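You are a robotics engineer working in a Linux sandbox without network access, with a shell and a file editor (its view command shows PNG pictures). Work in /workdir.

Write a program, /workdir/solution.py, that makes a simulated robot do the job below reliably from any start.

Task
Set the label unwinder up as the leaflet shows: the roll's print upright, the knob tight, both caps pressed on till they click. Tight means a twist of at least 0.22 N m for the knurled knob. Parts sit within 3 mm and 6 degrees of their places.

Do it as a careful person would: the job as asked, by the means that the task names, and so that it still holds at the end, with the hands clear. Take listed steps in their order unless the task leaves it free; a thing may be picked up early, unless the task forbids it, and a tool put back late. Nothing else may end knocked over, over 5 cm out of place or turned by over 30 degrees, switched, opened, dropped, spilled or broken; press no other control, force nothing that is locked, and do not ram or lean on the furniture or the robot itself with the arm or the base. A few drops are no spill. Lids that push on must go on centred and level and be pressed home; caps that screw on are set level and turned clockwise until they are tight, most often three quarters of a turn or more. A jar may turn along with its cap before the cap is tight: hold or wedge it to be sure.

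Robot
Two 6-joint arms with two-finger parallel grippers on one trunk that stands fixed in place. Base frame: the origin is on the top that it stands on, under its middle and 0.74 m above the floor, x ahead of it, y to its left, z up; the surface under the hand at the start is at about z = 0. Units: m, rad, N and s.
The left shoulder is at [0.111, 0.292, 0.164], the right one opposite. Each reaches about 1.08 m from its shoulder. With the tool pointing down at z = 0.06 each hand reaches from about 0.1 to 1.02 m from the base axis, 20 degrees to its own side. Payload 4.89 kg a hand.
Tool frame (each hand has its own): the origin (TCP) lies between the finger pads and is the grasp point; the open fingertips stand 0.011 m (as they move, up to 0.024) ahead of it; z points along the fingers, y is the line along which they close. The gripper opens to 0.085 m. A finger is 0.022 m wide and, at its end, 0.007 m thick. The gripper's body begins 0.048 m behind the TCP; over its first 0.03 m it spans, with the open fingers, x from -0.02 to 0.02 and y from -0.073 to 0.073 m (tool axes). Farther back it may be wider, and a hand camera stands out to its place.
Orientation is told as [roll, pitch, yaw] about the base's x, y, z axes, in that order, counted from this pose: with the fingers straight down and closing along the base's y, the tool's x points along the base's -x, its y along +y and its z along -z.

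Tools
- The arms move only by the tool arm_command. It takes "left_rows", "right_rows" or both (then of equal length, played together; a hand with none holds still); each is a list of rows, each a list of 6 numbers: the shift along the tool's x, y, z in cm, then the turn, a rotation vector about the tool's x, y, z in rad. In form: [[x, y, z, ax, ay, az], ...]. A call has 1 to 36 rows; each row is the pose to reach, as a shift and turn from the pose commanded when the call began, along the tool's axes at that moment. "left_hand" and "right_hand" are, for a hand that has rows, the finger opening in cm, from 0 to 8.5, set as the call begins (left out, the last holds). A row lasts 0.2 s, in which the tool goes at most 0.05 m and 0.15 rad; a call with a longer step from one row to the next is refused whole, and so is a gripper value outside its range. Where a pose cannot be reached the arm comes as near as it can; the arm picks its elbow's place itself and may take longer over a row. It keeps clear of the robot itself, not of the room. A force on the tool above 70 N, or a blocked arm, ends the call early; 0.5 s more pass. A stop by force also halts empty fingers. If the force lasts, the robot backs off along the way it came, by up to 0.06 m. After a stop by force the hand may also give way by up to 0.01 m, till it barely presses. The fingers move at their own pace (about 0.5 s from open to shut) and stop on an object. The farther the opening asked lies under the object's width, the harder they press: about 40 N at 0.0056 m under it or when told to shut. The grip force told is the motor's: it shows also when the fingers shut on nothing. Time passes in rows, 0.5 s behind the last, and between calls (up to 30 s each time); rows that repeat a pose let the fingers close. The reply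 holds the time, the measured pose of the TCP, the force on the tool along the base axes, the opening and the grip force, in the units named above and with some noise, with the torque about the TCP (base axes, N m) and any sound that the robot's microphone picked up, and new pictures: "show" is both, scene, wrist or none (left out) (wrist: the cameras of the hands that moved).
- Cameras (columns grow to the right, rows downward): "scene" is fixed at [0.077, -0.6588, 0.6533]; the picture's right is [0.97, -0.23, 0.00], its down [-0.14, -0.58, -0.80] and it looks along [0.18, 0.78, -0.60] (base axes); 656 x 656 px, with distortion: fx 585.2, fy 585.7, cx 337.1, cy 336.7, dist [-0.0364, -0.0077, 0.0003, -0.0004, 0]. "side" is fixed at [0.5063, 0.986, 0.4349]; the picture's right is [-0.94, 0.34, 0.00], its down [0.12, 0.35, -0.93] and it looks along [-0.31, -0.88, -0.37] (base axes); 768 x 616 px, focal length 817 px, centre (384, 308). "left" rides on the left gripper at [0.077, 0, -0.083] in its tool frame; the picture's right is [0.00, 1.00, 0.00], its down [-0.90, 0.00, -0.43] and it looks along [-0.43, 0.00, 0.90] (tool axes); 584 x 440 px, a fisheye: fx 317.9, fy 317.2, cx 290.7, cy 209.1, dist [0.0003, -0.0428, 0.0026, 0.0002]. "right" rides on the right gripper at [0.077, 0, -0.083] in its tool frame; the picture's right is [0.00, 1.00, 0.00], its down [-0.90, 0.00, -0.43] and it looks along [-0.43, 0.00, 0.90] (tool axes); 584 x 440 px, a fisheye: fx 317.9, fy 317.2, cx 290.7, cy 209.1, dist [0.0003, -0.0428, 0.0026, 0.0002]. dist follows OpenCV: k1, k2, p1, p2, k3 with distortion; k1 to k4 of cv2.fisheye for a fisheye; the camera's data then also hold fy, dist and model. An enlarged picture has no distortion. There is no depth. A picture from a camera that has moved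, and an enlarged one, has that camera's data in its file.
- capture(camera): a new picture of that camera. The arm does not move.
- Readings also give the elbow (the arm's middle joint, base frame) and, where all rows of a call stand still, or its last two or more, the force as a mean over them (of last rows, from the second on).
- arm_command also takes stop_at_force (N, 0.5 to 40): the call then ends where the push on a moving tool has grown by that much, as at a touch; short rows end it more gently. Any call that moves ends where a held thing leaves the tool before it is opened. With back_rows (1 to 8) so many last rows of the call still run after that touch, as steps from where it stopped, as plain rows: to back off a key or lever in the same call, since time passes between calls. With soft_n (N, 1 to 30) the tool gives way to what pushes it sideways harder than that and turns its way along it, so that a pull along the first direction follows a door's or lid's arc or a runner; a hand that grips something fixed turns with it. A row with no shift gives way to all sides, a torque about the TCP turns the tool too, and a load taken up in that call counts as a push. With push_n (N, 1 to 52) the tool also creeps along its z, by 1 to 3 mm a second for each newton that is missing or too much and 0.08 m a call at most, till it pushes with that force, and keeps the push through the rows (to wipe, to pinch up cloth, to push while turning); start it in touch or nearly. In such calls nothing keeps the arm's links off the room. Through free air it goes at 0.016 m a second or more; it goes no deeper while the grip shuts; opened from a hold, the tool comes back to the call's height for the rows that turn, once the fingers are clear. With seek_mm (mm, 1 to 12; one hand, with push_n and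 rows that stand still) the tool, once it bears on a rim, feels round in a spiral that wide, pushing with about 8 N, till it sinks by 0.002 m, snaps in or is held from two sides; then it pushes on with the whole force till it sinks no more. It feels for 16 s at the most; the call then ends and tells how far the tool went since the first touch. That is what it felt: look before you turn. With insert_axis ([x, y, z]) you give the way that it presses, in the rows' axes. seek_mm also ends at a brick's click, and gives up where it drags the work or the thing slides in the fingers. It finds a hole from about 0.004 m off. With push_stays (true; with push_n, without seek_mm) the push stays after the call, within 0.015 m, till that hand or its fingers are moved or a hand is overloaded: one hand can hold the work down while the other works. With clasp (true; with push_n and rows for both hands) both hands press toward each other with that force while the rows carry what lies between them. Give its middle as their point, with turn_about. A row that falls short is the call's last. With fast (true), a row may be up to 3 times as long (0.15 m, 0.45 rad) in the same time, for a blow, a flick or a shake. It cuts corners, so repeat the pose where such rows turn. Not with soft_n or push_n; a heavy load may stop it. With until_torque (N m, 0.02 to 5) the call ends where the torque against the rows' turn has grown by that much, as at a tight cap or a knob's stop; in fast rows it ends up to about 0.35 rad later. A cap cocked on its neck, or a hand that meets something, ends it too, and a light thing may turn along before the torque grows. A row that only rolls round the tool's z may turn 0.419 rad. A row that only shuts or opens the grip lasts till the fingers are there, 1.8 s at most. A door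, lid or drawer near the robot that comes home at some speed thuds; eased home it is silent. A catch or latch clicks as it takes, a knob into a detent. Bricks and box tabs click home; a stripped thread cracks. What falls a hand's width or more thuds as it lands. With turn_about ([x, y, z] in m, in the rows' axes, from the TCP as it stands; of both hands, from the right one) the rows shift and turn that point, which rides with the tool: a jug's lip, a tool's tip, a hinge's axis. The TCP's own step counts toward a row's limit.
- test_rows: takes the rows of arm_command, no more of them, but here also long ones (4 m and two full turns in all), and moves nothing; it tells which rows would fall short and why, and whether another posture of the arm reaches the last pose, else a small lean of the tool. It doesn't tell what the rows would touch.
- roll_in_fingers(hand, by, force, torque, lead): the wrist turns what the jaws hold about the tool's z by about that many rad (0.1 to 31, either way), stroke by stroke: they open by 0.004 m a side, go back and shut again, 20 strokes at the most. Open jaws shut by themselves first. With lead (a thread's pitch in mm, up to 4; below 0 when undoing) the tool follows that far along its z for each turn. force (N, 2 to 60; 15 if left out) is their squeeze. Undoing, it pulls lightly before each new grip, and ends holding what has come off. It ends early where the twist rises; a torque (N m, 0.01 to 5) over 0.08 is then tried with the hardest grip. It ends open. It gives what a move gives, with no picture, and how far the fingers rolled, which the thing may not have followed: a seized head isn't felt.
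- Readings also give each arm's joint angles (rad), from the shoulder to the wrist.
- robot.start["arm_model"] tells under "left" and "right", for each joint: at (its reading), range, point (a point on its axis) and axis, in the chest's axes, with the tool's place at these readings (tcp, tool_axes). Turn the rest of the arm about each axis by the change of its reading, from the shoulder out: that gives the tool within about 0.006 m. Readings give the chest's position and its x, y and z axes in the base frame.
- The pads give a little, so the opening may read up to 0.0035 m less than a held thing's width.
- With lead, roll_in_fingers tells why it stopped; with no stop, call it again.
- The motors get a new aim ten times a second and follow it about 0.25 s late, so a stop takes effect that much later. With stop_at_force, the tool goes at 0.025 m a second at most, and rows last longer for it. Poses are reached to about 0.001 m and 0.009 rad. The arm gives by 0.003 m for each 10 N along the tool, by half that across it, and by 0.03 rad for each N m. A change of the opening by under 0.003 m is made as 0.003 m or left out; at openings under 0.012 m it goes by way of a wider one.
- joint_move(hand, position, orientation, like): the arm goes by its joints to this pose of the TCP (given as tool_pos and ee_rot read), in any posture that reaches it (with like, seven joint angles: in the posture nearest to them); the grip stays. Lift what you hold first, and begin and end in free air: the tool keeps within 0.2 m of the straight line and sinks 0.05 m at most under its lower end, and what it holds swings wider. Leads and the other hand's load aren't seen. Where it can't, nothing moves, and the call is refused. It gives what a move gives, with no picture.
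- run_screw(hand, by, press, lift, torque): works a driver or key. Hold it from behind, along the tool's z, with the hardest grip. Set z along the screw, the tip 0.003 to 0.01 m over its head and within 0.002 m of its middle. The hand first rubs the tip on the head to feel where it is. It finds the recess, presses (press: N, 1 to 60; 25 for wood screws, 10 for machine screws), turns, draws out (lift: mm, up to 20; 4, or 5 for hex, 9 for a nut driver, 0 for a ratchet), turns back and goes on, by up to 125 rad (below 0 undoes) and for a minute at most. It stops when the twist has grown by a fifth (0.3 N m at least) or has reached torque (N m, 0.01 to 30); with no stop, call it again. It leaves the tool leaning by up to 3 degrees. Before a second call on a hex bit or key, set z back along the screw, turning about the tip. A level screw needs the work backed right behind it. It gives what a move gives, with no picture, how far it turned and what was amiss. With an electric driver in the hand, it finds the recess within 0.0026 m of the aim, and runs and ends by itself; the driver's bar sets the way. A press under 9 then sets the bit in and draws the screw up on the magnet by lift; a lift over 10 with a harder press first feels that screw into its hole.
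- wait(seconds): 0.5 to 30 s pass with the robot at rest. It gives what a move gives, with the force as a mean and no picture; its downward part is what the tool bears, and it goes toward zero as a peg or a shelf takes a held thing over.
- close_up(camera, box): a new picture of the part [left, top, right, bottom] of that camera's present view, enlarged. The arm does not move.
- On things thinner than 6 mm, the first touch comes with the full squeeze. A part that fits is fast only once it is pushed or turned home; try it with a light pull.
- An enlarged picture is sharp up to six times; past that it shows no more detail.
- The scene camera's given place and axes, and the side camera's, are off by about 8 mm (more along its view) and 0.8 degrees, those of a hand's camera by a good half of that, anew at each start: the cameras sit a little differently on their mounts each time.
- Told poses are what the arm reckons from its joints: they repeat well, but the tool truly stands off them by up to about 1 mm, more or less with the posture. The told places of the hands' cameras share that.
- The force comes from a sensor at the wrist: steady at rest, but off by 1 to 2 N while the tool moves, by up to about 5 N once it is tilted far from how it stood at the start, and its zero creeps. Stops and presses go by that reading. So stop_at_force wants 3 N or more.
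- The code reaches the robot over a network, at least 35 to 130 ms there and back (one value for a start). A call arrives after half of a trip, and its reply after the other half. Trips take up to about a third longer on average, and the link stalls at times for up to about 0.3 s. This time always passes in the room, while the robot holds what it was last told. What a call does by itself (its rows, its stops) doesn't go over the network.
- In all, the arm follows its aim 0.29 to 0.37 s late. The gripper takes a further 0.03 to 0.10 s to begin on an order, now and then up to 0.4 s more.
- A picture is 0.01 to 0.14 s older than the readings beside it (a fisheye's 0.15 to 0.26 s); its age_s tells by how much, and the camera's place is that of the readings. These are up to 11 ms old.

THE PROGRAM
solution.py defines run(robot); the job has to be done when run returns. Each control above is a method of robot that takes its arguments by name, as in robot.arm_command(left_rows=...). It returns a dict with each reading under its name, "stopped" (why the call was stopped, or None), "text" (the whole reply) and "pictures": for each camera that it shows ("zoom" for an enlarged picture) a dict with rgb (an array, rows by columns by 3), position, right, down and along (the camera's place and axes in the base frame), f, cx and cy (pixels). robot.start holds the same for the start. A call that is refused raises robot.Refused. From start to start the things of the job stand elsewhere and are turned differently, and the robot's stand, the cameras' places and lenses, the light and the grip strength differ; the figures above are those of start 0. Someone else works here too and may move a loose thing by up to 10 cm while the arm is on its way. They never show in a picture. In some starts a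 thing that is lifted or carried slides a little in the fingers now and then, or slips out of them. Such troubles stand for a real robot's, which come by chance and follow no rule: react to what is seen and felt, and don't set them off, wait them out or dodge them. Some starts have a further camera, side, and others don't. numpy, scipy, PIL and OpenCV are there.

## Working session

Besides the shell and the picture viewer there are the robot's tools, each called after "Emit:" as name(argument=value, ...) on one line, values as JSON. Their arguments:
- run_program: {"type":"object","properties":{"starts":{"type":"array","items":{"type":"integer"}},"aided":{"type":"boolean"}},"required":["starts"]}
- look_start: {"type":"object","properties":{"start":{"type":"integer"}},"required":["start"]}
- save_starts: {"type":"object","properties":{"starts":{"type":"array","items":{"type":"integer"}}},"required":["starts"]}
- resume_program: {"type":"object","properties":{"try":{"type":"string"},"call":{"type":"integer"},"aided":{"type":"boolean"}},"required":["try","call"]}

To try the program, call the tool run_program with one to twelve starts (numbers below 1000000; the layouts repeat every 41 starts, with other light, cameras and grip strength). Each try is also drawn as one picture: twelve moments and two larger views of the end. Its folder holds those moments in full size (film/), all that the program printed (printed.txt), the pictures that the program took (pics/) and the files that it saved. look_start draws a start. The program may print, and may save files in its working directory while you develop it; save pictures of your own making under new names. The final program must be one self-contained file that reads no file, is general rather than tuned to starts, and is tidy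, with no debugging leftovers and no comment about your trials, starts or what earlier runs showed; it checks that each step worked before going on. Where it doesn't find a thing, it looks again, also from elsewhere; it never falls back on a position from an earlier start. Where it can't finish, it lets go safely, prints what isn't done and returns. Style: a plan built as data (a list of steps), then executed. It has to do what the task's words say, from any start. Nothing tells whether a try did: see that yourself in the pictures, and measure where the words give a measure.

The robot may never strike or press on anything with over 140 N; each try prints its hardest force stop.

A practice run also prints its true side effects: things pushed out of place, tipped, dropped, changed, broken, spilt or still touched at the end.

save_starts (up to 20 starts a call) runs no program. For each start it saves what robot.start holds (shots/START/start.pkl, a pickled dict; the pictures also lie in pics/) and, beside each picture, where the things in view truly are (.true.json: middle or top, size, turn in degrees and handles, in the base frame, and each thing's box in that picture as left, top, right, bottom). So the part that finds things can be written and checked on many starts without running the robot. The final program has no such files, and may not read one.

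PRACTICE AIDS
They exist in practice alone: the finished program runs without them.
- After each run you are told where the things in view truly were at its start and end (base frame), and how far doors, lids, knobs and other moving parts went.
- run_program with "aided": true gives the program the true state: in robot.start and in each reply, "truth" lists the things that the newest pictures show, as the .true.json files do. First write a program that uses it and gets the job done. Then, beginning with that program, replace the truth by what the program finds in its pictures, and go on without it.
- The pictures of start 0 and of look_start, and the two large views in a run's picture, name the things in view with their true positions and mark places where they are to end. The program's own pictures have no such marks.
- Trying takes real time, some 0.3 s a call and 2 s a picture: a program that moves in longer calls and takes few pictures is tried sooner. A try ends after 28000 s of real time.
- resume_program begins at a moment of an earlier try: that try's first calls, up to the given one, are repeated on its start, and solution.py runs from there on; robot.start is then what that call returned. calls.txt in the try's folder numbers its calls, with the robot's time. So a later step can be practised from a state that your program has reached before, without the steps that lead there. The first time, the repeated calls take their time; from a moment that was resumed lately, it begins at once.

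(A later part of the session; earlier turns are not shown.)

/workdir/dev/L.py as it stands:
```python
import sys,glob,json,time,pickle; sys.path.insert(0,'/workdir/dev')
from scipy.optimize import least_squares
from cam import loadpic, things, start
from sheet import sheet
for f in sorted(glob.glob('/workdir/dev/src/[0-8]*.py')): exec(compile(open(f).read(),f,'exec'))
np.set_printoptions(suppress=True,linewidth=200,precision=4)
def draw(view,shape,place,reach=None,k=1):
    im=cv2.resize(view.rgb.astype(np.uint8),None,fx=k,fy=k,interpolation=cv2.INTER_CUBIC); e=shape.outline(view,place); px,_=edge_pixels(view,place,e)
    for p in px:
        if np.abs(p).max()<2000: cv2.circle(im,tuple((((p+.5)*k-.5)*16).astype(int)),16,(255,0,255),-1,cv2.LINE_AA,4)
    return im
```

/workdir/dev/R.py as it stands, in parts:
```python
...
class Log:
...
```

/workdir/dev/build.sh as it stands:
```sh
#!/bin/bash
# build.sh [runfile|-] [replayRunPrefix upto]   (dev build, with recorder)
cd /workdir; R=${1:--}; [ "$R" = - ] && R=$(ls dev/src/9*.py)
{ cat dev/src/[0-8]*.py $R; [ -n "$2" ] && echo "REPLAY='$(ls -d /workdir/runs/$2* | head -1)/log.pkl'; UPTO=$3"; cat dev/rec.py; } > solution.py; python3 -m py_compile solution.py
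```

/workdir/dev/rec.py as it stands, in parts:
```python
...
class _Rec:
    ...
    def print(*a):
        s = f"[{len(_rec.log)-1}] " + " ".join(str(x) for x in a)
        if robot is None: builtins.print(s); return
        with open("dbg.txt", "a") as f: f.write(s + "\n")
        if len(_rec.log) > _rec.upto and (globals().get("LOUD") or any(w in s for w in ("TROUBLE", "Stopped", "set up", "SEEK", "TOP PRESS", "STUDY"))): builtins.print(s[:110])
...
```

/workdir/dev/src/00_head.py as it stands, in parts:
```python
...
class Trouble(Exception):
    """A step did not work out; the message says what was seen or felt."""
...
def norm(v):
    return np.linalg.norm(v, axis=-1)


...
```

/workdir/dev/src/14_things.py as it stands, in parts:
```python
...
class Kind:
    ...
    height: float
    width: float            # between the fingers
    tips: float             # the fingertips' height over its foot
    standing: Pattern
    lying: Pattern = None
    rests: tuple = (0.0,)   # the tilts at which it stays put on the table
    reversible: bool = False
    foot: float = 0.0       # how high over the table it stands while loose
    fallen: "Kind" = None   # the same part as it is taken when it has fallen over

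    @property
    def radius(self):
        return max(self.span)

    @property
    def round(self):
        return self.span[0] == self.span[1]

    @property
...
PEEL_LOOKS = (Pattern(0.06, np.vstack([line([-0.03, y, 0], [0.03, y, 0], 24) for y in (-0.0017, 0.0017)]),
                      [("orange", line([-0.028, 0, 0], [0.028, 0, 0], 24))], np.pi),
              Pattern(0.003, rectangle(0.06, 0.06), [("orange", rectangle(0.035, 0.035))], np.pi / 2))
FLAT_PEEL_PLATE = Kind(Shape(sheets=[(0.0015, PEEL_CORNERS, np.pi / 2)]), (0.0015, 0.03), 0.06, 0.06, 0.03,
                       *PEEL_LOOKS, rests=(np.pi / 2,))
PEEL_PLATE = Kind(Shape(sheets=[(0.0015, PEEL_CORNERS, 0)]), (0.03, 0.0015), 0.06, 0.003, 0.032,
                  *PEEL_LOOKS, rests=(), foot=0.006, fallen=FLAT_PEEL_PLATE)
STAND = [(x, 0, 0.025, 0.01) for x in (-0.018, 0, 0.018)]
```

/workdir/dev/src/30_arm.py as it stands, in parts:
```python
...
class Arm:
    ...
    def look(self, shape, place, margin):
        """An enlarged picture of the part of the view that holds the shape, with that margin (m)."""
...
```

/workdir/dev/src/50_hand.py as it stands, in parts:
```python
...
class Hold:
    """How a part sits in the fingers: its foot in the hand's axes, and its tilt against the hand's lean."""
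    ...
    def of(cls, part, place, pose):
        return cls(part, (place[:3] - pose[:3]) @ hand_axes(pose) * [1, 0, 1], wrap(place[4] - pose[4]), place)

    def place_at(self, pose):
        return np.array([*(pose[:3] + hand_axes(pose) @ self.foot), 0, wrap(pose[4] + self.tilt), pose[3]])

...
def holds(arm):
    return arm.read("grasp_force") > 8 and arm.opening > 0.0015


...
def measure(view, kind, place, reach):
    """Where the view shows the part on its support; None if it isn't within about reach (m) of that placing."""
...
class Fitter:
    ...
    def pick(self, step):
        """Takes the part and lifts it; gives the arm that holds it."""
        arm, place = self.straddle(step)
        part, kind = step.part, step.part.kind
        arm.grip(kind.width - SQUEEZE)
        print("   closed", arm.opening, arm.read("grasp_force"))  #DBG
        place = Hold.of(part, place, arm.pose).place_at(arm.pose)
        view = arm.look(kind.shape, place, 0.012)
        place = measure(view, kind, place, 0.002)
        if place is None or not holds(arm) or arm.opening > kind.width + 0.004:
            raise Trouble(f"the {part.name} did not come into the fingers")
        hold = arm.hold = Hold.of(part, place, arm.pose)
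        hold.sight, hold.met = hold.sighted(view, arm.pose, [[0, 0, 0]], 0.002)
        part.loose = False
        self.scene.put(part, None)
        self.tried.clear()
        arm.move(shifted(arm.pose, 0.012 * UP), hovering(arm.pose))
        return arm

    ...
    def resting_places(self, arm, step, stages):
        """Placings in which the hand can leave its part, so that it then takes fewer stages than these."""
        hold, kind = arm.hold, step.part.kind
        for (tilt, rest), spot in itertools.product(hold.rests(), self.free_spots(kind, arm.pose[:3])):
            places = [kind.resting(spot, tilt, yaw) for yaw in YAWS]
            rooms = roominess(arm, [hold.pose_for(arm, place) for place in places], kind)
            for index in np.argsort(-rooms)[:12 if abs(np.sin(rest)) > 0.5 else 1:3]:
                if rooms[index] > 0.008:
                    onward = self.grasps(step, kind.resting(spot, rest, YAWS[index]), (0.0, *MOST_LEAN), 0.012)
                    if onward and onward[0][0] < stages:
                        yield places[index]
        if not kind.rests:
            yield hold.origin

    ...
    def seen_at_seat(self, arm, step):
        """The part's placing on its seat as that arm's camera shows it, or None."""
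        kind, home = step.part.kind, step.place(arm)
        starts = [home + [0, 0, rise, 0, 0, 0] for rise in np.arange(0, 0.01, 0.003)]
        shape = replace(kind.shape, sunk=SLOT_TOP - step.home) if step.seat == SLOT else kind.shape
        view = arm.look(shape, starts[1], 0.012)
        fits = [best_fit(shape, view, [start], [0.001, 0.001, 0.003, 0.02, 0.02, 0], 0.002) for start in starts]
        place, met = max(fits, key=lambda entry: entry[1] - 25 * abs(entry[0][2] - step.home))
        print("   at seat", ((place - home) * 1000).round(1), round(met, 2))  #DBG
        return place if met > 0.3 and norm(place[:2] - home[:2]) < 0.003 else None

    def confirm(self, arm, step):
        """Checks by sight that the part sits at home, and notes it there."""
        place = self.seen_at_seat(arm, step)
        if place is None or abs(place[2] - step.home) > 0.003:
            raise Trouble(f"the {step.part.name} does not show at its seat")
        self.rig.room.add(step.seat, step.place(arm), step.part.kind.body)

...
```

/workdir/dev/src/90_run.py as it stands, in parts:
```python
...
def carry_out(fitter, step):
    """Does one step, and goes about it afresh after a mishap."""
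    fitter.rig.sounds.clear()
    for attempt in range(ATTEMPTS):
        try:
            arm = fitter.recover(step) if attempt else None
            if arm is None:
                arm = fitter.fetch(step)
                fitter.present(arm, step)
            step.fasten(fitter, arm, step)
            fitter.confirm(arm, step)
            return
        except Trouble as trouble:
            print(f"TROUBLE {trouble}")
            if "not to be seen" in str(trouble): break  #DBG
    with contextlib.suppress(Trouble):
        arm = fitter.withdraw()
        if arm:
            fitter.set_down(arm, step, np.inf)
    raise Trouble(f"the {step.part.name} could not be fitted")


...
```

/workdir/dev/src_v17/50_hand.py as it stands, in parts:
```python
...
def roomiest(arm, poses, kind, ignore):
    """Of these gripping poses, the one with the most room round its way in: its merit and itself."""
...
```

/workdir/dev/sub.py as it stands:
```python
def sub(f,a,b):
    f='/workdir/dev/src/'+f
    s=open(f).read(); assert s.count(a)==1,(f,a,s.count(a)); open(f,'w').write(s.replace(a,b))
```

```bash
cd /workdir/dev; cat R.py sub.py rec.py ev.py; ls /workdir/runs | tail -30
```

```text
from L import *
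exec(open('/workdir/dev/rec.py').read().split('_run = run')[0].replace('import pickle, os, time,','import pickle, os,'))
class Log:
    def __init__(s,run):
        s.dir=sorted(glob.glob(f'/workdir/runs/{run}'))[-1]; s.log=pickle.load(open(s.dir+'/log.pkl','rb'))
        class FR: start=_unpack(s.log[0][2])
        s.rig=Rig(FR)
        import re,os
        for l in (open(s.dir+'/dbg.txt') if os.path.exists(s.dir+'/dbg.txt') else []):
            if 'CAL' in l:
                A=getattr(s.rig,l.split()[2]); v=[np.array(x.split(),float) for x in re.findall(r'\[([-\d. e+]+)\]',l)]
                A.plate=placing(v[1][0],v[1][1],0,v[1][2]); A.mount=v[2]
    def at(s,i):
        s.rig.reply=[r for n,k,r in s.log[:i+1] if not isinstance(r,str) and 'left_tool_pos' in r][-1]
    def arm(s,i):
        k=s.log[i][1]; return getattr(s.rig,k.get('camera') or k.get('hand') or ('left' if 'left_rows' in k else 'right'))
    def view(s,i):
        s.at(i); return s.arm(i).view_of(list(_unpack(s.log[i][2])['pictures'].values())[0])
    def idx(s,*names): return [i for i,e in enumerate(s.log) if e[0] in names]
    def truth(s,i,name): return [t for t in s.log[i][2].get('truth',[]) if name in t['name']]
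def small(im,k=.5,t=''):
    im=cv2.resize(np.asarray(im,np.uint8),None,fx=k,fy=k,interpolation=cv2.INTER_AREA); cv2.putText(im,str(t),(3,14),0,.5,(255,0,0),1); return im
def sub(f,a,b):
    f='/workdir/dev/src/'+f
    s=open(f).read(); assert s.count(a)==1,(f,a,s.count(a)); open(f,'w').write(s.replace(a,b))

# ---- dev only
import pickle, os, time, traceback, builtins
np.set_printoptions(suppress=True, linewidth=200, precision=4)
def _pack(r):
    r = dict(r)
    if r.get("pictures"):
        r["pictures"] = {k: {**v, "rgb": cv2.imencode(".png", np.asarray(v["rgb"]), [16, 1])[1]} for k, v in r["pictures"].items()}
    return r
def _unpack(r):
    r = dict(r)
    if r.get("pictures"):
        r["pictures"] = {k: {**v, "rgb": cv2.imdecode(v["rgb"], 1)} for k, v in r["pictures"].items()}
    return r
class _Done(BaseException): pass
class _Rec:
    def __init__(self, robot, replay=None, upto=None):
        self.robot, self.Refused = robot, (robot.Refused if robot else type("Refused", (Exception,), {}))
        self.old = pickle.load(open(replay, "rb")) if replay else None
        self.upto = (upto if upto is not None else len(self.old) - 1) if replay else 0
        self.start = _unpack(self.old[0][2]) if replay else robot.start
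        self.log = [("start", {}, _pack(self.start))]
    def __getattr__(self, name):
        def call(**kw):
            n = len(self.log)
            if n <= self.upto:
                oname, okw, r = self.old[n]
                if oname != name:
                    print("REPLAY MISMATCH", n, oname, name); raise _Done()
                self.log.append(self.old[n])
                if isinstance(r, str): raise self.Refused(r)
                return _unpack(r)
            if self.robot is None: raise _Done()
            try: r = getattr(self.robot, name)(**kw)
            except self.Refused as e:
                self.log.append((name, kw, str(e))); raise
            self.log.append((name, kw, _pack(r)))
            return r
        return call
_run = run
def run(robot, replay=globals().get("REPLAY"), upto=globals().get("UPTO")):
    global _rec, print
    _rec = _Rec(robot, replay, upto)
    def print(*a):
        s = f"[{len(_rec.log)-1}] " + " ".join(str(x) for x in a)
        if robot is None: builtins.print(s); return
        with open("dbg.txt", "a") as f: f.write(s + "\n")
        if len(_rec.log) > _rec.upto and (globals().get("LOUD") or any(w in s for w in ("TROUBLE", "Stopped", "set up", "SEEK", "TOP PRESS", "STUDY"))): builtins.print(s[:110])
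    try: _run(_rec)
    except _Done: pass
    except Exception: builtins.print(traceback.format_exc()[-1500:])
    finally:
        if robot is not None: pickle.dump(_rec.log, open("log.pkl", "wb"))
from R import *
import sys
G=Log(sys.argv[1]); a,b=int(sys.argv[2]),int(sys.argv[3]); names=sys.argv[4:]
for i in range(a,min(b+1,len(G.log))):
    n,k,r=G.log[i]
    if isinstance(r,str): print(i,n,'REFUSED',r[:100]); continue
    if 'left_tool_pos' not in r: continue
    G.at(i); A=G.arm(i); P=A.pose
    T=[t for t in r.get('truth',[]) if any(x in t['name'] for x in names)]
    if len(T)>1 and len(names)==1: T=[min(T,key=lambda t:norm(np.array(t['centre'])-P[:3]))]
    print(i,A.name[0],len(k.get(A.name+'_rows',[])) or n,{x:(round(v,1) if isinstance(v,float) else v) for x,v in k.items() if 'rows' not in x and 'axis' not in x} or '',P.round(4),'w',A.opening,A.read('grasp_force'),A.read('contact_force'),str(r.get('stopped') or '').split(': ')[-1][:36],r.get('heard') or '',*[(t['centre'],t['tilt']) for t in T])
016_start2
016_start3
016_start4
016_start5
016_start6
017_start1
017_start2
017_start3
017_start5
017_start6
017_start7
018_start3
019_start3
020_start3
021_start4
021_start8
021_start9
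022_start3
022_start5
023_start3
023_start5
024_start10
024_start11
024_start12
024_start15
024_start18
024_start22
024_start23
024_start26
024_start27
```

```bash
cd /workdir/dev; head -30 /workdir/runs/024_start27/dbg.txt | cut -c1-170; grep -n "cover" /workdir/runs/021_start8/dbg.txt | cut -c1-170
```

```text
[42] SURVEY 11 [0.5198 0.084  0.     0.     0.     0.0397] [ 0.3293  0.0596 -0.      0.      0.     -1.5606]
[54] CAL left 4 [ 0.3351  0.055  -1.5718] [ 0.0025 -0.0019 -0.0041 -0.0037 -0.0091  0.    ] 0.67
[71] CAL right 4 [ 0.3345  0.0566 -1.5696] [-0.0036  0.001  -0.0002 -0.007   0.001   0.0105] 0.73
[74] hub flange right [0.159  0.2964 0.0455 1.0472 0.    ] [0.     0.     1.0472] stages 0
[76]    measure [0.1587 0.2972 1.0472] 0.66
[89]    traces [[0.98, 0.158, 0.297, 0.0]]
[92]    traces [[0.965, 0.159, 0.297, 0.0]]
[103]    STUDY hub flange 4 [0.1584 0.2974 0.0251] [0.0029 0.0003 0.0575] 0.7
[106] hub flange right [0.1584 0.2974 0.0455 0.1706 0.    ] [0.     0.     0.1706] stages 0
[107]    measure [0.1586 0.297  0.1706] 0.61
[110]    measure [0.1584 0.2966 0.1706] 0.48
[111]    closed 0.0244 28.6
[112]    measure [0.1582 0.2974 0.164 ] 0.54
[116]    hold [0.2 0.  0.5] 0.2 0.8 [0.86 0.71 0.8 ] 
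[118]    lower True 63.0 None
[119]    hold [0.5 0.  0.6] 0.4 1.3 [0.86 0.68 0.81] SLID
[120]    SEEK 0.2 None
[121]    lower True 0.3 None
[124]    at seat [ 0.4  0.6 -0.2 -4.2  5.3  0. ] 0.52
[149] label roll left [ 0.2132  0.4494  0.0412  3.1416 -0.3   ] [0.     0.     3.1416] stages 0
[151]    measure [0.2108 0.4477 3.1416] 0.74
[154]    measure [0.211  0.4474 3.1416] 0.52
[155]    closed 0.0577 32.7
[156]    measure [0.211  0.4472 3.1397] 0.49
[161]    hold [-1. -0.  0.] 0.5 0.8 [0.56 0.38 0.75] 
[163]    lower True 0.2 None
[166]    at seat [ 0.2  0.3 -0.2  1.4 -4.7  0. ] 0.7
[169] cover flange left [0.423  0.3706 0.0284 0.2618 0.    ] [0.     0.     0.2618] stages 0
[171]    measure [0.4255 0.3692 0.2618] 0.58
[174]    measure [0.4254 0.3711 0.2618] 0.04
20:[126] cover flange right [ 0.1987  0.4215  0.0306  2.0944 -0.3   ] [0.     0.     2.0944] stages 0
24:[147]    STUDY cover flange 4 [0.1961 0.4266 0.0098] [-0.0062 -0.0094  4.7335] 0.63
25:[162] cover flange right [ 0.2009  0.4214  0.0309  2.3178 -0.5   ] [0.     0.     2.3178] stages 1
34:[195]    STUDY cover flange 4 [0.1507 0.1559 0.0093] [ 0.0067 -0.0051  5.521 ] 0.68
35:[203] cover flange left [ 0.1507  0.1559  0.0284 -0.8956  0.    ] [ 0.      0.     -0.8956] stages 0
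```

```bash
cd /workdir/dev; python3 ev.py 024_start27 72 82 hub | cut -c1-220; python3 - <<'E'
from R import *
G=Log('024_start27')
for i in (78,):
    print(G.log[i][1]); print(G.log[i][2]['text'])
E
sed -n 30,45p /workdir/runs/024_start27/dbg.txt | cut -c1-170; python3 ev.py 024_start27 167 180 cover | cut -c1-220
```

```text
72 r 2 {'right_hand': 4.5} [ 0.3357 -0.0349  0.1701  2.7     0.005 ] w 0.0452 0.1 [-0.2  0.  -0.1]   ([0.159, 0.296, 0.025], 0)
74 r 17  [0.1587 0.2967 0.1301 1.049  0.007 ] w 0.0452 0.1 [ 0.2 -0.2 -0.4]   ([0.159, 0.296, 0.025], 0)
77 r 4  [0.1588 0.2966 0.1303 1.042  0.004 ] w 0.0452 0.0 [ 0.1 -0.5  0.3]   ([0.159, 0.296, 0.025], 0)
78 r 18 {'stop_at_force': 5} [ 0.1593  0.2972  0.0499  1.047  -0.004 ] w 0.0452 0.2 [ 0.4 -0.2  0. ]   ([0.159, 0.296, 0.025], 0)
79 r 7  [ 0.1585  0.2975  0.1307  1.047  -0.004 ] w 0.0452 0.0 [ 0.2 -0.3  0. ]   ([0.159, 0.296, 0.025], 0)
81 r 8  [0.1802 0.2761 0.277  1.081  0.003 ] w 0.0452 0.0 [ 0.  -0.3 -0.6]   ([0.159, 0.296, 0.025], 0)
{'right_rows': [[-0.004872145166303101, 0.0037419440194922902, 0.49900919986960135, -0.002998769126978708, -0.00023573560229288326, -0.00031667691032436857], [-0.00974429033260619, 0.007483888038984571, 0.9980183997391999, -0.0029976579523342756, -0.00047148919329452693, -0.0006213541460355986], [-0.014616435498909293, 0.01122583205847686, 1.4970275996088012, -0.0029966184759603613, -0.0007072427624034182, -0.000926031651721303], [-0.019488580665212387, 0.014967776077969147, 1.9960367994784012, -0.0029956506978906358, -0.0009429962986730382, -0.0012307094189695294], [-0.02436072583151548, 0.01870972009746143, 2.495045999348001, -0.002994754618158767, -0.001178749791156867, -0.0015353874393695473], [-0.02923287099781858, 0.022451664116953717, 2.994055199217601, -0.0029939302367984377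, -0.0014145032289083813, -0.0018400657045102796], [-0.03410501616412167, 0.026193608136446004, 3.4930643990872015, -0.002993177553843338, -0.0016502566009810548, -0.0021447442059806094], [-0.038977161330424774, 0.029935552155938294, 3.9920735989568024, -0.002992496569327164, -0.0018860098964283546, -0.002449422935369497], [-0.04384930649672646, 0.03367749617543297, 4.491082798826401, -0.002991887283283622, -0.002121763104303746, -0.0027541018842659228], [-0.04872145166302957, 0.03741944019492526, 4.990091998696002, -0.002991349695746423, -0.0023575162136606842, -0.0030587810442588115], [-0.05359359682933266, 0.04116138421441754, 5.489101198565603, -0.0029908838067492925, -0.0025932692135526227, -0.0033634604069365877], [-0.05846574199563575, 0.044903328233909835, 5.988110398435202, -0.0029904896163259562, -0.0028290220930330032, -0.0036681399638889647], [-0.06333788716193885, 0.048645272253402115, 6.487119598304803, -0.0029901671245101554, -0.0030647748411552597, -0.00397281970670388], [-0.06821003232824195, 0.0523872162728944, 6.986128798174404, -0.0029899163313356326, -0.0033005274469728196, -0.004277499626971121], [-0.07308217749454504, 0.05612916029238669, 7.485137998044003, -0.002989737236836144, -0.0035362798995391, -0.004582179716279172], [-0.07795432266084813, 0.05987110431187898, 7.984147197913603, -0.002989629841045451, -0.0037720321879075058, -0.004886859966216636], [-0.08282646782715122, 0.06361304833137126, 8.483156397783203, -0.002989594143997324, -0.004007784301131432, -0.005191540368372713], [-0.08282646782715122, 0.06361304833137126, 8.483156397783203, -0.002989594143997324, -0.004007784301131432, -0.005191540368372713]], 'stop_at_force': 5}
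time: 155.7
left_tool_pos: [-0.0871, 0.645, 0.6799]
left_ee_rot: [-0.002, 0.002, 1.998]
left_contact_force: [1.0, 0.9, 0.4]
left_wrist_torque: [-0.12, 0.15, -0.01]
left_width: 0.0853
left_grasp_force: 0.1
left_joint angles: [-2.672, -0.154, 0.0, 0.684, 0.529, 1.571, -0.674]
left_elbow: [0.1209, 0.397, 0.5839]
right_tool_pos: [0.1593, 0.2972, 0.0499]
right_ee_rot: [0.0, -0.004, 1.047]
right_contact_force: [0.4, -0.2, 0.0]
right_wrist_torque: [0.03, 0.06, -0.01]
right_width: 0.0452
right_grasp_force: 0.2
right_joint angles: [1.248, 0.696, 0.0, 1.405, 2.105, 1.571, 0.199]
right_elbow: [0.14, -0.1589, 0.49]
right hand out of reach, approached as far as the arm can: row 17 (row 17: the arm would meet the robot's body; short by 0.004 m and 0.0 rad)
right joints allow a turn about the tool's z of: [0.0, -2.443]
chest position: [-0.0, -0.0002, 0.1641]
chest axes: [[1.0, 0.0, 0.0], [0.0, 1.0, 0.0], [0.0, 0.0, 1.0]]
[174]    measure [0.4254 0.3711 0.2618] 0.04
[185]    traces [[0.992, 0.426, 0.43, 0.0], [0.356, 0.078, 0.403, 0.0], [0.294, 0.199, 0.359, 0.0], [0.409, 0.082, 0.433, 0.0], [0.373, 0.102, 0.409, 0.0]]
[188]    traces [[0.99, 0.427, 0.43, 0.0], [0.334, 0.364, 0.597, 0.0], [0.237, 0.358, 0.614, 0.0], [0.235, 0.339, 0.597, 0.0]]
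[199]    STUDY cover flange 4 [0.4261 0.431  0.0094] [ 0.0048 -0.0019  3.9595] 0.66
[202] cover flange left [0.4261 0.431  0.0284 0.4509 0.    ] [0.     0.     0.4509] stages 0
[203]    measure [0.4266 0.431  0.4509] 0.59
[206]    measure [0.4267 0.431  0.4509] 0.56
[207]    closed 0.0307 26.1
[208]    measure [0.4268 0.4306 0.455 ] 0.6
[212]    hold [ 0.4  0.  -0.5] 0.1 0.2 [0.59 0.51 0.66] 
[214]    lower True 0.1 None
[217]    at seat [ 0.4  0.  -0.3 -0.7 -6.4  0. ] 0.53
[225] knob right [0.2754 0.3575 0.0258 1.0472 0.    ] [0.     0.     1.0472] stages 0
[227]    measure [0.2734 0.3576 1.0472] 0.7
[230]    measure [0.2739 0.3571 1.0472] 0.62
[231]    closed 0.0341 32.0
167 l 2 {'left_hand': 5.2} [ 0.3217  0.1276  0.1504 -0.524  -0.3   ] w 0.052 0.0 [-1.1  0.4 -1.4]   ([0.425, 0.369, 0.009], 0)
169 l 11  [ 0.4228  0.3707  0.1131  0.26   -0.001 ] w 0.052 0.1 [ 0.2 -0.1 -0.3]   ([0.425, 0.369, 0.009], 0)
172 l 4  [ 0.4261  0.3695  0.1134  0.26   -0.001 ] w 0.052 0.1 [-0.5  0.2 -0.2]   ([0.425, 0.369, 0.009], 0)
173 l 19 {'stop_at_force': 5} [0.425  0.369  0.0287 0.269  0.    ] w 0.052 0.0 [ 0.7  0.4 -0.3]   ([0.426, 0.431, 0.009], 0)
175 l 7  [ 0.4252  0.3698  0.1135  0.26   -0.001 ] w 0.052 0.2 [0.7 0.4 0.3]   ([0.426, 0.431, 0.009], 0)
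177 l 9  [0.5012 0.3843 0.2765 0.216  0.002 ] w 0.052 0.1 [ 0.3 -0.2 -0.6]   ([0.426, 0.431, 0.009], 0)
180 l 21  [ 0.3736  0.4266  0.2767  2.306  -0.003 ] w 0.052 0.1 [ 0.2  0.1 -0.1]   ([0.426, 0.431, 0.009], 0)
```

```bash
cd /workdir/dev; python3 - <<'E'
from sub import sub
sub('50_hand.py','''        place = Hold.of(part, place, arm.pose).place_at(arm.pose)
        view = arm.look(kind.shape, place, 0.012)
        place = measure(view, kind, place, 0.002)
        if place is None or not holds(arm) or arm.opening > kind.width + 0.004:
            raise Trouble(f"the {part.name} did not come into the fingers")
        hold = arm.hold = Hold.of(part, place, arm.pose)
''','''        if not holds(arm) or abs(arm.opening - kind.width) > 0.004:
            raise Trouble(f"the {part.name} did not come into the fingers")
        place = Hold.of(part, place, arm.pose).place_at(arm.pose)
        view = arm.look(kind.shape, place, 0.012)
        gripped = measure(view, kind, place, 0.002)
        hold = arm.hold = Hold.of(part, place if gripped is None else gripped, arm.pose)
''')
sub('50_hand.py','''            for index in np.argsort(-rooms)[:12 if abs(np.sin(rest)) > 0.5 else 1:3]:
''','''            roomiest, lying = np.argsort(-rooms), abs(np.sin(rest)) > 0.5
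            for index in roomiest[:12:3] if lying else roomiest[:1]:
''')
sub('50_hand.py','''        return place if met > 0.3 and norm(place[:2] - home[:2]) < 0.003 else None
''','''        return place if met > 0.3 and norm(place[:2] - home[:2]) < kind.sight_error else None
''')
sub('50_hand.py','''abs(place[2] - step.home) > 0.003:''','''abs(place[2] - step.home) > step.part.kind.sight_error:''')
sub('14_things.py','''    fallen: "Kind" = None   # the same part as it is taken when it has fallen over
''','''    fallen: "Kind" = None   # the same part as it is taken when it has fallen over
    sight_error: float = 0.003      # how far off its seat it may seem while it sits there
''')
sub('14_things.py','''rests=(), foot=0.006, fallen=FLAT_PEEL_PLATE)''','''rests=(), foot=0.006, fallen=FLAT_PEEL_PLATE, sight_error=0.006)''')
sub('90_run.py','''print(f"TROUBLE {trouble}")''','''print(f"Mishap: {trouble}.")''')
E
sed -i 's/"TROUBLE", /"Mishap", /' rec.py; grep -h "closed" /workdir/runs/02[1-4]*/dbg.txt | awk '{print $3}' | sort -n | awk '{printf "%s ", $1}'; echo; grep -n "FLAT_PEEL\|\.fallen\|part.kind =" src/*
```

```text
0.0027 0.0027 0.0027 0.0028 0.0028 0.0028 0.0029 0.0029 0.0029 0.0029 0.0029 0.0029 0.0029 0.0029 0.0029 0.0029 0.0195 0.0195 0.0195 0.0195 0.0195 0.0195 0.0195 0.0196 0.0196 0.0196 0.0196 0.0196 0.0196 0.0196 0.0196 0.0196 0.0198 0.0199 0.0199 0.0199 0.02 0.02 0.02 0.02 0.02 0.02 0.02 0.02 0.02 0.02 0.02 0.02 0.0201 0.0201 0.0204 0.0235 0.0237 0.0237 0.0239 0.024 0.024 0.024 0.024 0.024 0.024 0.024 0.024 0.0243 0.0243 0.0244 0.0244 0.0244 0.0244 0.0244 0.0244 0.0244 0.0244 0.0244 0.0244 0.0252 0.0252 0.0252 0.0252 0.0252 0.0252 0.0253 0.0253 0.0253 0.0253 0.0253 0.0253 0.0253 0.0253 0.0255 0.0255 0.0255 0.0255 0.0255 0.0255 0.0255 0.0256 0.0256 0.0256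 0.0256 0.0256 0.0258 0.0259 0.0259 0.026 0.026 0.026 0.026 0.026 0.026 0.026 0.026 0.026 0.0307 0.0307 0.0312 0.0312 0.0315 0.0315 0.0316 0.0316 0.0317 0.0317 0.0319 0.0319 0.0319 0.032 0.032 0.0321 0.0328 0.0331 0.0331 0.0331 0.0332 0.0332 0.0332 0.0332 0.0332 0.0332 0.0334 0.0335 0.0335 0.0335 0.0336 0.0337 0.0339 0.034 0.034 0.0341 0.0341 0.0341 0.0341 0.0345 0.0559 0.056 0.056 0.056 0.056 0.0561 0.0568 0.0568 0.0568 0.0572 0.0572 0.0572 0.0572 0.0573 0.0576 0.0577 0.0578 0.0578 0.0579 0.058 0.058 0.0596 0.0601 0.0601 0.0601 0.0601 
src/14_things.py:179:FLAT_PEEL_PLATE = Kind(Shape(sheets=[(0.0015, PEEL_CORNERS, np.pi / 2)]), (0.0015, 0.03), 0.06, 0.06, 0.03,
src/14_things.py:182:                  *PEEL_LOOKS, rests=(), foot=0.006, fallen=FLAT_PEEL_PLATE, sight_error=0.006)
src/40_scene.py:161:        fits = [(*fit_fallen(kind, views, point), kind) for kind in (part.kind, part.kind.fallen) if kind]
src/40_scene.py:165:            part.kind = kind
```

```bash
cd /workdir/dev; python3 - <<'E'
from sub import sub
sub('14_things.py','''*PEEL_LOOKS, rests=(np.pi / 2,))''','''*PEEL_LOOKS, rests=(np.pi / 2,), sight_error=0.006)''')
E
./build.sh
```

```text
(no output)
```

Emit:
run_program(starts=[82,83,84,88,89,95,96,98,99,101], aided=true)

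```text
start 82: the program ran to its end; ended at 587 s after 270 calls; force stops 0; side effects: none; picture: runs/025_start82/film.png
truly, at the start (base frame, m): hub flange middle [0.144, 0.11, 0.025], turned -95.0 degrees; basil label roll middle [0.249, 0.262, 0.023], turned 13.0 degrees; cover flange middle [0.459, 0.399, 0.009], turned -129.0 degrees; guide roller middle [0.314, -0.133, 0.025], turned -171.0 degrees; guide roller middle [0.479, 0.079, 0.025], turned 1.0 degrees; peel plate middle [0.424, -0.141, 0.036], turned -77.0 degrees; knurled knob middle [0.298, 0.458, 0.009], turned -140.0 degrees; retaining cap middle [0.199, -0.006, 0.008], turned -132.0 degrees; retaining cap middle [0.5, -0.201, 0.008], turned 179.0 degrees; leaflet middle [0.632, 0.089, 0.133], turned -90.0 degrees; plate stand middle [0.424, -0.141, 0.008], turned -77.0 degrees
truly, at the end (base frame, m): hub flange middle [0.335, 0.12, 0.041], turned -124.0 degrees; basil label roll middle [0.335, 0.12, 0.042], turned -2.0 degrees; cover flange middle [0.334, 0.12, 0.075], turned -129.0 degrees; guide roller middle [0.374, 0.025, 0.041], turned -81.0 degrees; guide roller middle [0.3, -0.006, 0.041], turned 56.0 degrees; peel plate middle [0.334, -0.057, 0.04], turned 180.0 degrees; knurled knob middle [0.335, 0.12, 0.092], turned -180.0 degrees; retaining cap middle [0.3, -0.005, 0.075], turned -132.0 degrees; retaining cap middle [0.375, 0.025, 0.075], turned -123.0 degrees
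[266] The label unwinder is set up.

start 83: the program ran to its end; ended at 571 s after 253 calls; force stops 0; side effects: none; picture: runs/025_start83/film.png
truly, at the start (base frame, m): hub flange middle [0.061, 0.21, 0.025], turned 46.0 degrees; basil label roll middle [0.384, 0.348, 0.023], turned -122.0 degrees; cover flange middle [0.256, 0.334, 0.009], turned -152.0 degrees; guide roller middle [0.227, -0.148, 0.025], turned -160.0 degrees; guide roller middle [0.387, 0.008, 0.025], turned -82.0 degrees; peel plate middle [0.296, -0.136, 0.036], turned -122.0 degrees; knurled knob middle [0.139, 0.092, 0.009], turned 72.0 degrees; retaining cap middle [0.426, -0.235, 0.008], turned 46.0 degrees; retaining cap middle [0.106, -0.047, 0.008], turned -125.0 degrees; leaflet middle [0.566, 0.222, 0.133], turned -86.0 degrees; plate stand middle [0.296, -0.136, 0.008], turned -122.0 degrees
truly, at the end (base frame, m): hub flange middle [0.285, 0.169, 0.041], turned 16.0 degrees; basil label roll middle [0.285, 0.17, 0.042], turned -122.0 degrees; cover flange middle [0.284, 0.17, 0.075], turned -167.0 degrees; guide roller middle [0.325, 0.074, 0.041], turned -85.0 degrees; guide roller middle [0.25, 0.044, 0.041], turned -7.0 degrees; peel plate middle [0.285, -0.007, 0.04], turned 0.0 degrees; knurled knob middle [0.285, 0.17, 0.092], turned -2.0 degrees; retaining cap middle [0.25, 0.045, 0.075], turned 76.0 degrees; retaining cap middle [0.325, 0.075, 0.075], turned -154.0 degrees
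[248] The label unwinder is set up.

start 84: the program ran to its end; ended at 919 s after 418 calls; force stops 0; side effects: none; picture: runs/025_start84/film.png
truly, at the start (base frame, m): hub flange middle [0.136, 0.043, 0.025], turned 170.0 degrees; basil label roll middle [0.219, 0.259, 0.023], turned -48.0 degrees; cover flange middle [0.569, 0.384, 0.009], turned -36.0 degrees; guide roller middle [0.283, -0.134, 0.025], turned -5.0 degrees; guide roller middle [0.358, -0.166, 0.025], turned 85.0 degrees; peel plate middle [0.449, -0.189, 0.036], turned -98.0 degrees; knurled knob middle [0.323, 0.326, 0.009], turned -65.0 degrees; retaining cap middle [0.443, -0.068, 0.008], turned 102.0 degrees; retaining cap middle [0.467, 0.02, 0.008], turned -24.0 degrees; leaflet middle [0.609, 0.053, 0.133], turned -88.0 degrees; plate stand middle [0.449, -0.189, 0.008], turned -98.0 degrees; thick roller middle [0.31, -0.342, 0.03], turned -90.0 degrees
truly, at the end (base frame, m): hub flange middle [0.335, 0.12, 0.041], turned 50.0 degrees; basil label roll middle [0.335, 0.12, 0.042], turned -82.0 degrees; cover flange middle [0.335, 0.12, 0.075], turned -81.0 degrees; guide roller middle [0.376, 0.025, 0.041], turned -1.0 degrees; guide roller middle [0.3, -0.005, 0.041], turned 26.0 degrees; peel plate middle [0.335, -0.057, 0.04], turned 0.0 degrees; knurled knob middle [0.335, 0.12, 0.092], turned -110.0 degrees; retaining cap middle [0.3, -0.005, 0.075], turned 57.0 degrees; retaining cap middle [0.375, 0.025, 0.075], turned -76.0 degrees
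[103] Mishap: the right arm was stopped on its way: stopped in row 5 (right hand): the held thing left the too
[129]    STUDY label roll 4 [0.2416 0.2384 0.0236] [-0.0006 -0.0024 -0.4912] 0.8
[184] Mishap: the left arm was stopped on its way: stopped in row 4 (left hand): the held thing left the tool;
[210]    STUDY knob 4 [0.4226 0.3044 0.0091] [0.0085 3.123  4.445 ] 0.7
[253]    STUDY knob 4 [0.3875 0.3567 0.0171] [0.0071 1.5566 4.9841] 0.71
[296]    STUDY knob 4 [0.393  0.2965 0.009 ] [-0.0281  0.0433  1.324 ] 0.65
[414] The label unwinder is set up.

start 88: the program ran to its end; ended at 683 s after 301 calls; force stops 0; side effects: none; picture: runs/025_start88/film.png
truly, at the start (base frame, m): hub flange middle [0.141, -0.074, 0.025], turned -52.0 degrees; basil label roll middle [0.112, 0.151, 0.023], turned -137.0 degrees; cover flange middle [0.282, 0.227, 0.009], turned -68.0 degrees; guide roller middle [0.395, 0.082, 0.025], turned 151.0 degrees; guide roller middle [0.18, 0.049, 0.025], turned -21.0 degrees; peel plate middle [0.288, -0.193, 0.036], turned -106.0 degrees; knurled knob middle [0.388, 0.227, 0.009], turned -121.0 degrees; retaining cap middle [0.187, -0.196, 0.008], turned -56.0 degrees; retaining cap middle [0.423, -0.062, 0.008], turned 11.0 degrees; leaflet middle [0.565, 0.084, 0.133], turned -86.0 degrees; plate stand middle [0.288, -0.193, 0.008], turned -106.0 degrees
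truly, at the end (base frame, m): hub flange middle [0.285, 0.07, 0.041], turned -96.0 degrees; basil label roll middle [0.284, 0.07, 0.042], turned -150.0 degrees; cover flange middle [0.285, 0.07, 0.075], turned -69.0 degrees; guide roller middle [0.325, -0.025, 0.041], turned -34.0 degrees; guide roller middle [0.249, -0.055, 0.041], turned 54.0 degrees; peel plate middle [0.285, -0.107, 0.04], turned 0.0 degrees; knurled knob middle [0.285, 0.07, 0.092], turned -151.0 degrees; retaining cap middle [0.325, -0.025, 0.075], turned 156.0 degrees; retaining cap middle [0.25, -0.055, 0.075], turned 26.0 degrees
[230] Mishap: the left arm was stopped on its way: stopped in row 9 (left hand): the held thing left the tool;
[260]    STUDY blue roller's cap 4 [ 0.3009 -0.0272  0.018 ] [ 0.007  -0.0047  0.5251] 0.69
[297] The label unwinder is set up.

start 89: the program ran to its end; ended at 597 s after 257 calls; force stops 0; side effects: none; picture: runs/025_start89/film.png
truly, at the start (base frame, m): hub flange middle [0.142, 0.149, 0.025], turned 124.0 degrees; basil label roll middle [0.465, 0.335, 0.023], turned 92.0 degrees; cover flange middle [0.454, 0.138, 0.009], turned -170.0 degrees; guide roller middle [0.136, 0.039, 0.025], turned 34.0 degrees; guide roller middle [0.081, -0.215, 0.025], turned -108.0 degrees; peel plate middle [0.291, -0.216, 0.036], turned -128.0 degrees; knurled knob middle [0.294, 0.351, 0.009], turned -127.0 degrees; retaining cap middle [0.213, 0.006, 0.008], turned -127.0 degrees; retaining cap middle [0.485, 0.025, 0.008], turned 73.0 degrees; leaflet middle [0.624, 0.085, 0.133], turned -90.0 degrees
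truly, at the end (base frame, m): hub flange middle [0.335, 0.12, 0.041], turned 109.0 degrees; basil label roll middle [0.335, 0.12, 0.042], turned 90.0 degrees; cover flange middle [0.335, 0.12, 0.075], turned -110.0 degrees; guide roller middle [0.376, 0.025, 0.041], turned -176.0 degrees; guide roller middle [0.3, -0.005, 0.041], turned -139.0 degrees; peel plate middle [0.335, -0.057, 0.04], turned 0.0 degrees; knurled knob middle [0.335, 0.12, 0.092], turned -178.0 degrees; retaining cap middle [0.3, -0.005, 0.075], turned -142.0 degrees; retaining cap middle [0.375, 0.025, 0.075], turned 58.0 degrees
[253] The label unwinder is set up.

start 95: the program ran to its end; ended at 553 s after 252 calls; force stops 0; side effects: none; picture: runs/025_start95/film.png
truly, at the start (base frame, m): hub flange middle [0.323, 0.254, 0.025], turned -68.0 degrees; basil label roll middle [0.102, 0.261, 0.023], turned 100.0 degrees; cover flange middle [0.387, 0.416, 0.009], turned 101.0 degrees; guide roller middle [0.47, -0.145, 0.025], turned -169.0 degrees; guide roller middle [0.174, -0.04, 0.025], turned 171.0 degrees; peel plate middle [0.284, -0.242, 0.036], turned -76.0 degrees; knurled knob middle [0.279, 0.354, 0.009], turned 172.0 degrees; retaining cap middle [0.137, 0.141, 0.008], turned 99.0 degrees; retaining cap middle [0.409, -0.043, 0.008], turned -77.0 degrees; leaflet middle [0.545, 0.117, 0.133], turned -87.0 degrees; plate stand middle [0.284, -0.242, 0.008], turned -76.0 degrees
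truly, at the end (base frame, m): hub flange middle [0.285, 0.07, 0.041], turned -69.0 degrees; basil label roll middle [0.286, 0.071, 0.042], turned 86.0 degrees; cover flange middle [0.285, 0.07, 0.075], turned 101.0 degrees; guide roller middle [0.325, -0.025, 0.041], turned -109.0 degrees; guide roller middle [0.25, -0.055, 0.041], turned -128.0 degrees; peel plate middle [0.285, -0.107, 0.04], turned 180.0 degrees; knurled knob middle [0.285, 0.07, 0.092], turned 133.0 degrees; retaining cap middle [0.325, -0.025, 0.075], turned 114.0 degrees; retaining cap middle [0.25, -0.055, 0.075], turned -48.0 degrees
[248] The label unwinder is set up.

start 96: the program ran to its end; ended at 617 s after 291 calls; force stops 0; side effects: none; picture: runs/025_start96/film.png
truly, at the start (base frame, m): hub flange middle [0.144, 0.031, 0.025], turned -67.0 degrees; basil label roll middle [0.111, 0.186, 0.023], turned 13.0 degrees; cover flange middle [0.352, 0.309, 0.009], turned 64.0 degrees; guide roller middle [0.186, -0.168, 0.025], turned -33.0 degrees; guide roller middle [0.336, -0.149, 0.025], turned -117.0 degrees; peel plate middle [0.446, -0.21, 0.036], turned -81.0 degrees; knurled knob middle [0.203, 0.152, 0.009], turned -104.0 degrees; retaining cap middle [0.4, -0.117, 0.008], turned 55.0 degrees; retaining cap middle [0.339, -0.22, 0.008], turned 176.0 degrees; leaflet middle [0.559, 0.104, 0.133], turned -91.0 degrees; plate stand middle [0.446, -0.21, 0.008], turned -81.0 degrees; thick roller middle [0.31, -0.342, 0.03], turned -90.0 degrees; thumb nut middle [0.435, -0.415, 0.009], turned -90.0 degrees; thinnest roller middle [0.31, -0.4, 0.03], turned -90.0 degrees
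truly, at the end (base frame, m): hub flange middle [0.336, 0.12, 0.041], turned 174.0 degrees; basil label roll middle [0.335, 0.121, 0.042], turned -1.0 degrees; cover flange middle [0.336, 0.12, 0.075], turned 48.0 degrees; guide roller middle [0.376, 0.025, 0.041], turned -121.0 degrees; guide roller middle [0.301, -0.005, 0.041], turned -71.0 degrees; peel plate middle [0.335, -0.057, 0.04], turned 0.0 degrees; knurled knob middle [0.335, 0.12, 0.092], turned -113.0 degrees; retaining cap middle [0.375, 0.025, 0.075], turned 40.0 degrees; retaining cap middle [0.3, -0.005, 0.075], turned -153.0 degrees
[120] Mishap: the right arm was stopped on its way: stopped in row 7 (right hand): the held thing left the too
[146]    STUDY cover flange 4 [0.3543 0.3066 0.0091] [-0.0034 -0.0082  0.292 ] 0.68
[225]    SEEK 0.0 stopped in row 3 (right hand): it sank and bears again, or is held from two sides; the comma
[287] The label unwinder is set up.

start 98: the program ran to its end; ended at 593 s after 261 calls; force stops 0; side effects: none; picture: runs/025_start98/film.png
truly, at the start (base frame, m): hub flange middle [0.168, 0.034, 0.025], turned -160.0 degrees; basil label roll middle [0.127, 0.224, 0.023], turned 53.0 degrees; cover flange middle [0.315, 0.282, 0.009], turned -21.0 degrees; guide roller middle [0.216, -0.193, 0.025], turned 105.0 degrees; guide roller middle [0.461, -0.23, 0.025], turned -57.0 degrees; peel plate middle [0.456, -0.068, 0.036], turned -107.0 degrees; knurled knob middle [0.486, 0.323, 0.009], turned -121.0 degrees; retaining cap middle [0.422, 0.07, 0.008], turned -108.0 degrees; retaining cap middle [0.258, -0.241, 0.008], turned -86.0 degrees; leaflet middle [0.632, 0.159, 0.133], turned -90.0 degrees; plate stand middle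 [0.456, -0.068, 0.008], turned -107.0 degrees; thumb nut middle [0.435, -0.415, 0.009], turned -90.0 degrees; thick roller middle [0.31, -0.342, 0.03], turned -90.0 degrees; thinnest roller middle [0.31, -0.4, 0.03], turned -90.0 degrees; thumb nut middle [0.435, -0.495, 0.009], turned -90.0 degrees; roller rack middle [0.31, -0.43, 0.017], turned -90.0 degrees
truly, at the end (base frame, m): hub flange middle [0.335, 0.12, 0.041], turned -176.0 degrees; basil label roll middle [0.335, 0.12, 0.042], turned 37.0 degrees; cover flange middle [0.336, 0.12, 0.075], turned -21.0 degrees; guide roller middle [0.375, 0.025, 0.041], turned 60.0 degrees; guide roller middle [0.3, -0.005, 0.041], turned 18.0 degrees; peel plate middle [0.335, -0.057, 0.04], turned 0.0 degrees; knurled knob middle [0.335, 0.12, 0.092], turned -124.0 degrees; retaining cap middle [0.375, 0.025, 0.075], turned -137.0 degrees; retaining cap middle [0.3, -0.005, 0.075], turned -65.0 degrees
[257] The label unwinder is set up.

start 99: the program ran to its end; ended at 636 s after 283 calls; force stops 0; side effects: none; picture: runs/025_start99/film.png
truly, at the start (base frame, m): hub flange middle [0.16, 0.088, 0.025], turned -113.0 degrees; basil label roll middle [0.227, 0.28, 0.023], turned 126.0 degrees; cover flange middle [0.46, 0.28, 0.009], turned -92.0 degrees; guide roller middle [0.181, -0.053, 0.025], turned 105.0 degrees; guide roller middle [0.333, -0.177, 0.025], turned -57.0 degrees; peel plate middle [0.397, -0.135, 0.036], turned -79.0 degrees; knurled knob middle [0.312, 0.394, 0.009], turned -40.0 degrees; retaining cap middle [0.331, -0.126, 0.008], turned -20.0 degrees; retaining cap middle [0.245, -0.135, 0.008], turned -19.0 degrees; leaflet middle [0.575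, -0.049, 0.133], turned -79.0 degrees; plate stand middle [0.397, -0.135, 0.008], turned -79.0 degrees
truly, at the end (base frame, m): hub flange middle [0.335, 0.12, 0.041], turned -127.0 degrees; basil label roll middle [0.335, 0.12, 0.042], turned 112.0 degrees; cover flange middle [0.336, 0.12, 0.075], turned -91.0 degrees; guide roller middle [0.376, 0.025, 0.041], turned 23.0 degrees; guide roller middle [0.3, -0.006, 0.041], turned -41.0 degrees; peel plate middle [0.335, -0.057, 0.04], turned 180.0 degrees; knurled knob middle [0.335, 0.12, 0.092], turned -82.0 degrees; retaining cap middle [0.375, 0.025, 0.075], turned 27.0 degrees; retaining cap middle [0.3, -0.005, 0.075], turned -3.0 degrees
[204]    STUDY blue roller 4 [ 0.1532 -0.1322  0.0254] [ 0.0016 -0.0014  0.0087] 0.82
[279] The label unwinder is set up.

start 101: the program ran to its end; ended at 553 s after 257 calls; force stops 0; side effects: none; picture: runs/025_start101/film.png
truly, at the start (base frame, m): hub flange middle [0.197, 0.238, 0.025], turned 104.0 degrees; basil label roll middle [0.281, 0.407, 0.023], turned -80.0 degrees; cover flange middle [0.372, 0.267, 0.009], turned -170.0 degrees; guide roller middle [0.095, -0.109, 0.025], turned -149.0 degrees; guide roller middle [0.255, -0.18, 0.025], turned -171.0 degrees; peel plate middle [0.409, -0.22, 0.036], turned -90.0 degrees; knurled knob middle [0.05, 0.204, 0.009], turned -105.0 degrees; retaining cap middle [0.137, -0.026, 0.008], turned -116.0 degrees; retaining cap middle [0.407, -0.025, 0.008], turned 62.0 degrees; leaflet middle [0.55, 0.1, 0.133], turned -89.0 degrees; plate stand middle [0.409, -0.22, 0.008], turned -90.0 degrees
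truly, at the end (base frame, m): hub flange middle [0.285, 0.07, 0.041], turned 89.0 degrees; basil label roll middle [0.285, 0.069, 0.042], turned -95.0 degrees; cover flange middle [0.286, 0.07, 0.075], turned -170.0 degrees; guide roller middle [0.325, -0.024, 0.041], turned 107.0 degrees; guide roller middle [0.25, -0.056, 0.041], turned -155.0 degrees; peel plate middle [0.285, -0.107, 0.04], turned 180.0 degrees; knurled knob middle [0.285, 0.07, 0.092], turned -164.0 degrees; retaining cap middle [0.325, -0.025, 0.075], turned -71.0 degrees; retaining cap middle [0.25, -0.055, 0.075], turned 77.0 degrees
[253] The label unwinder is set up.
```

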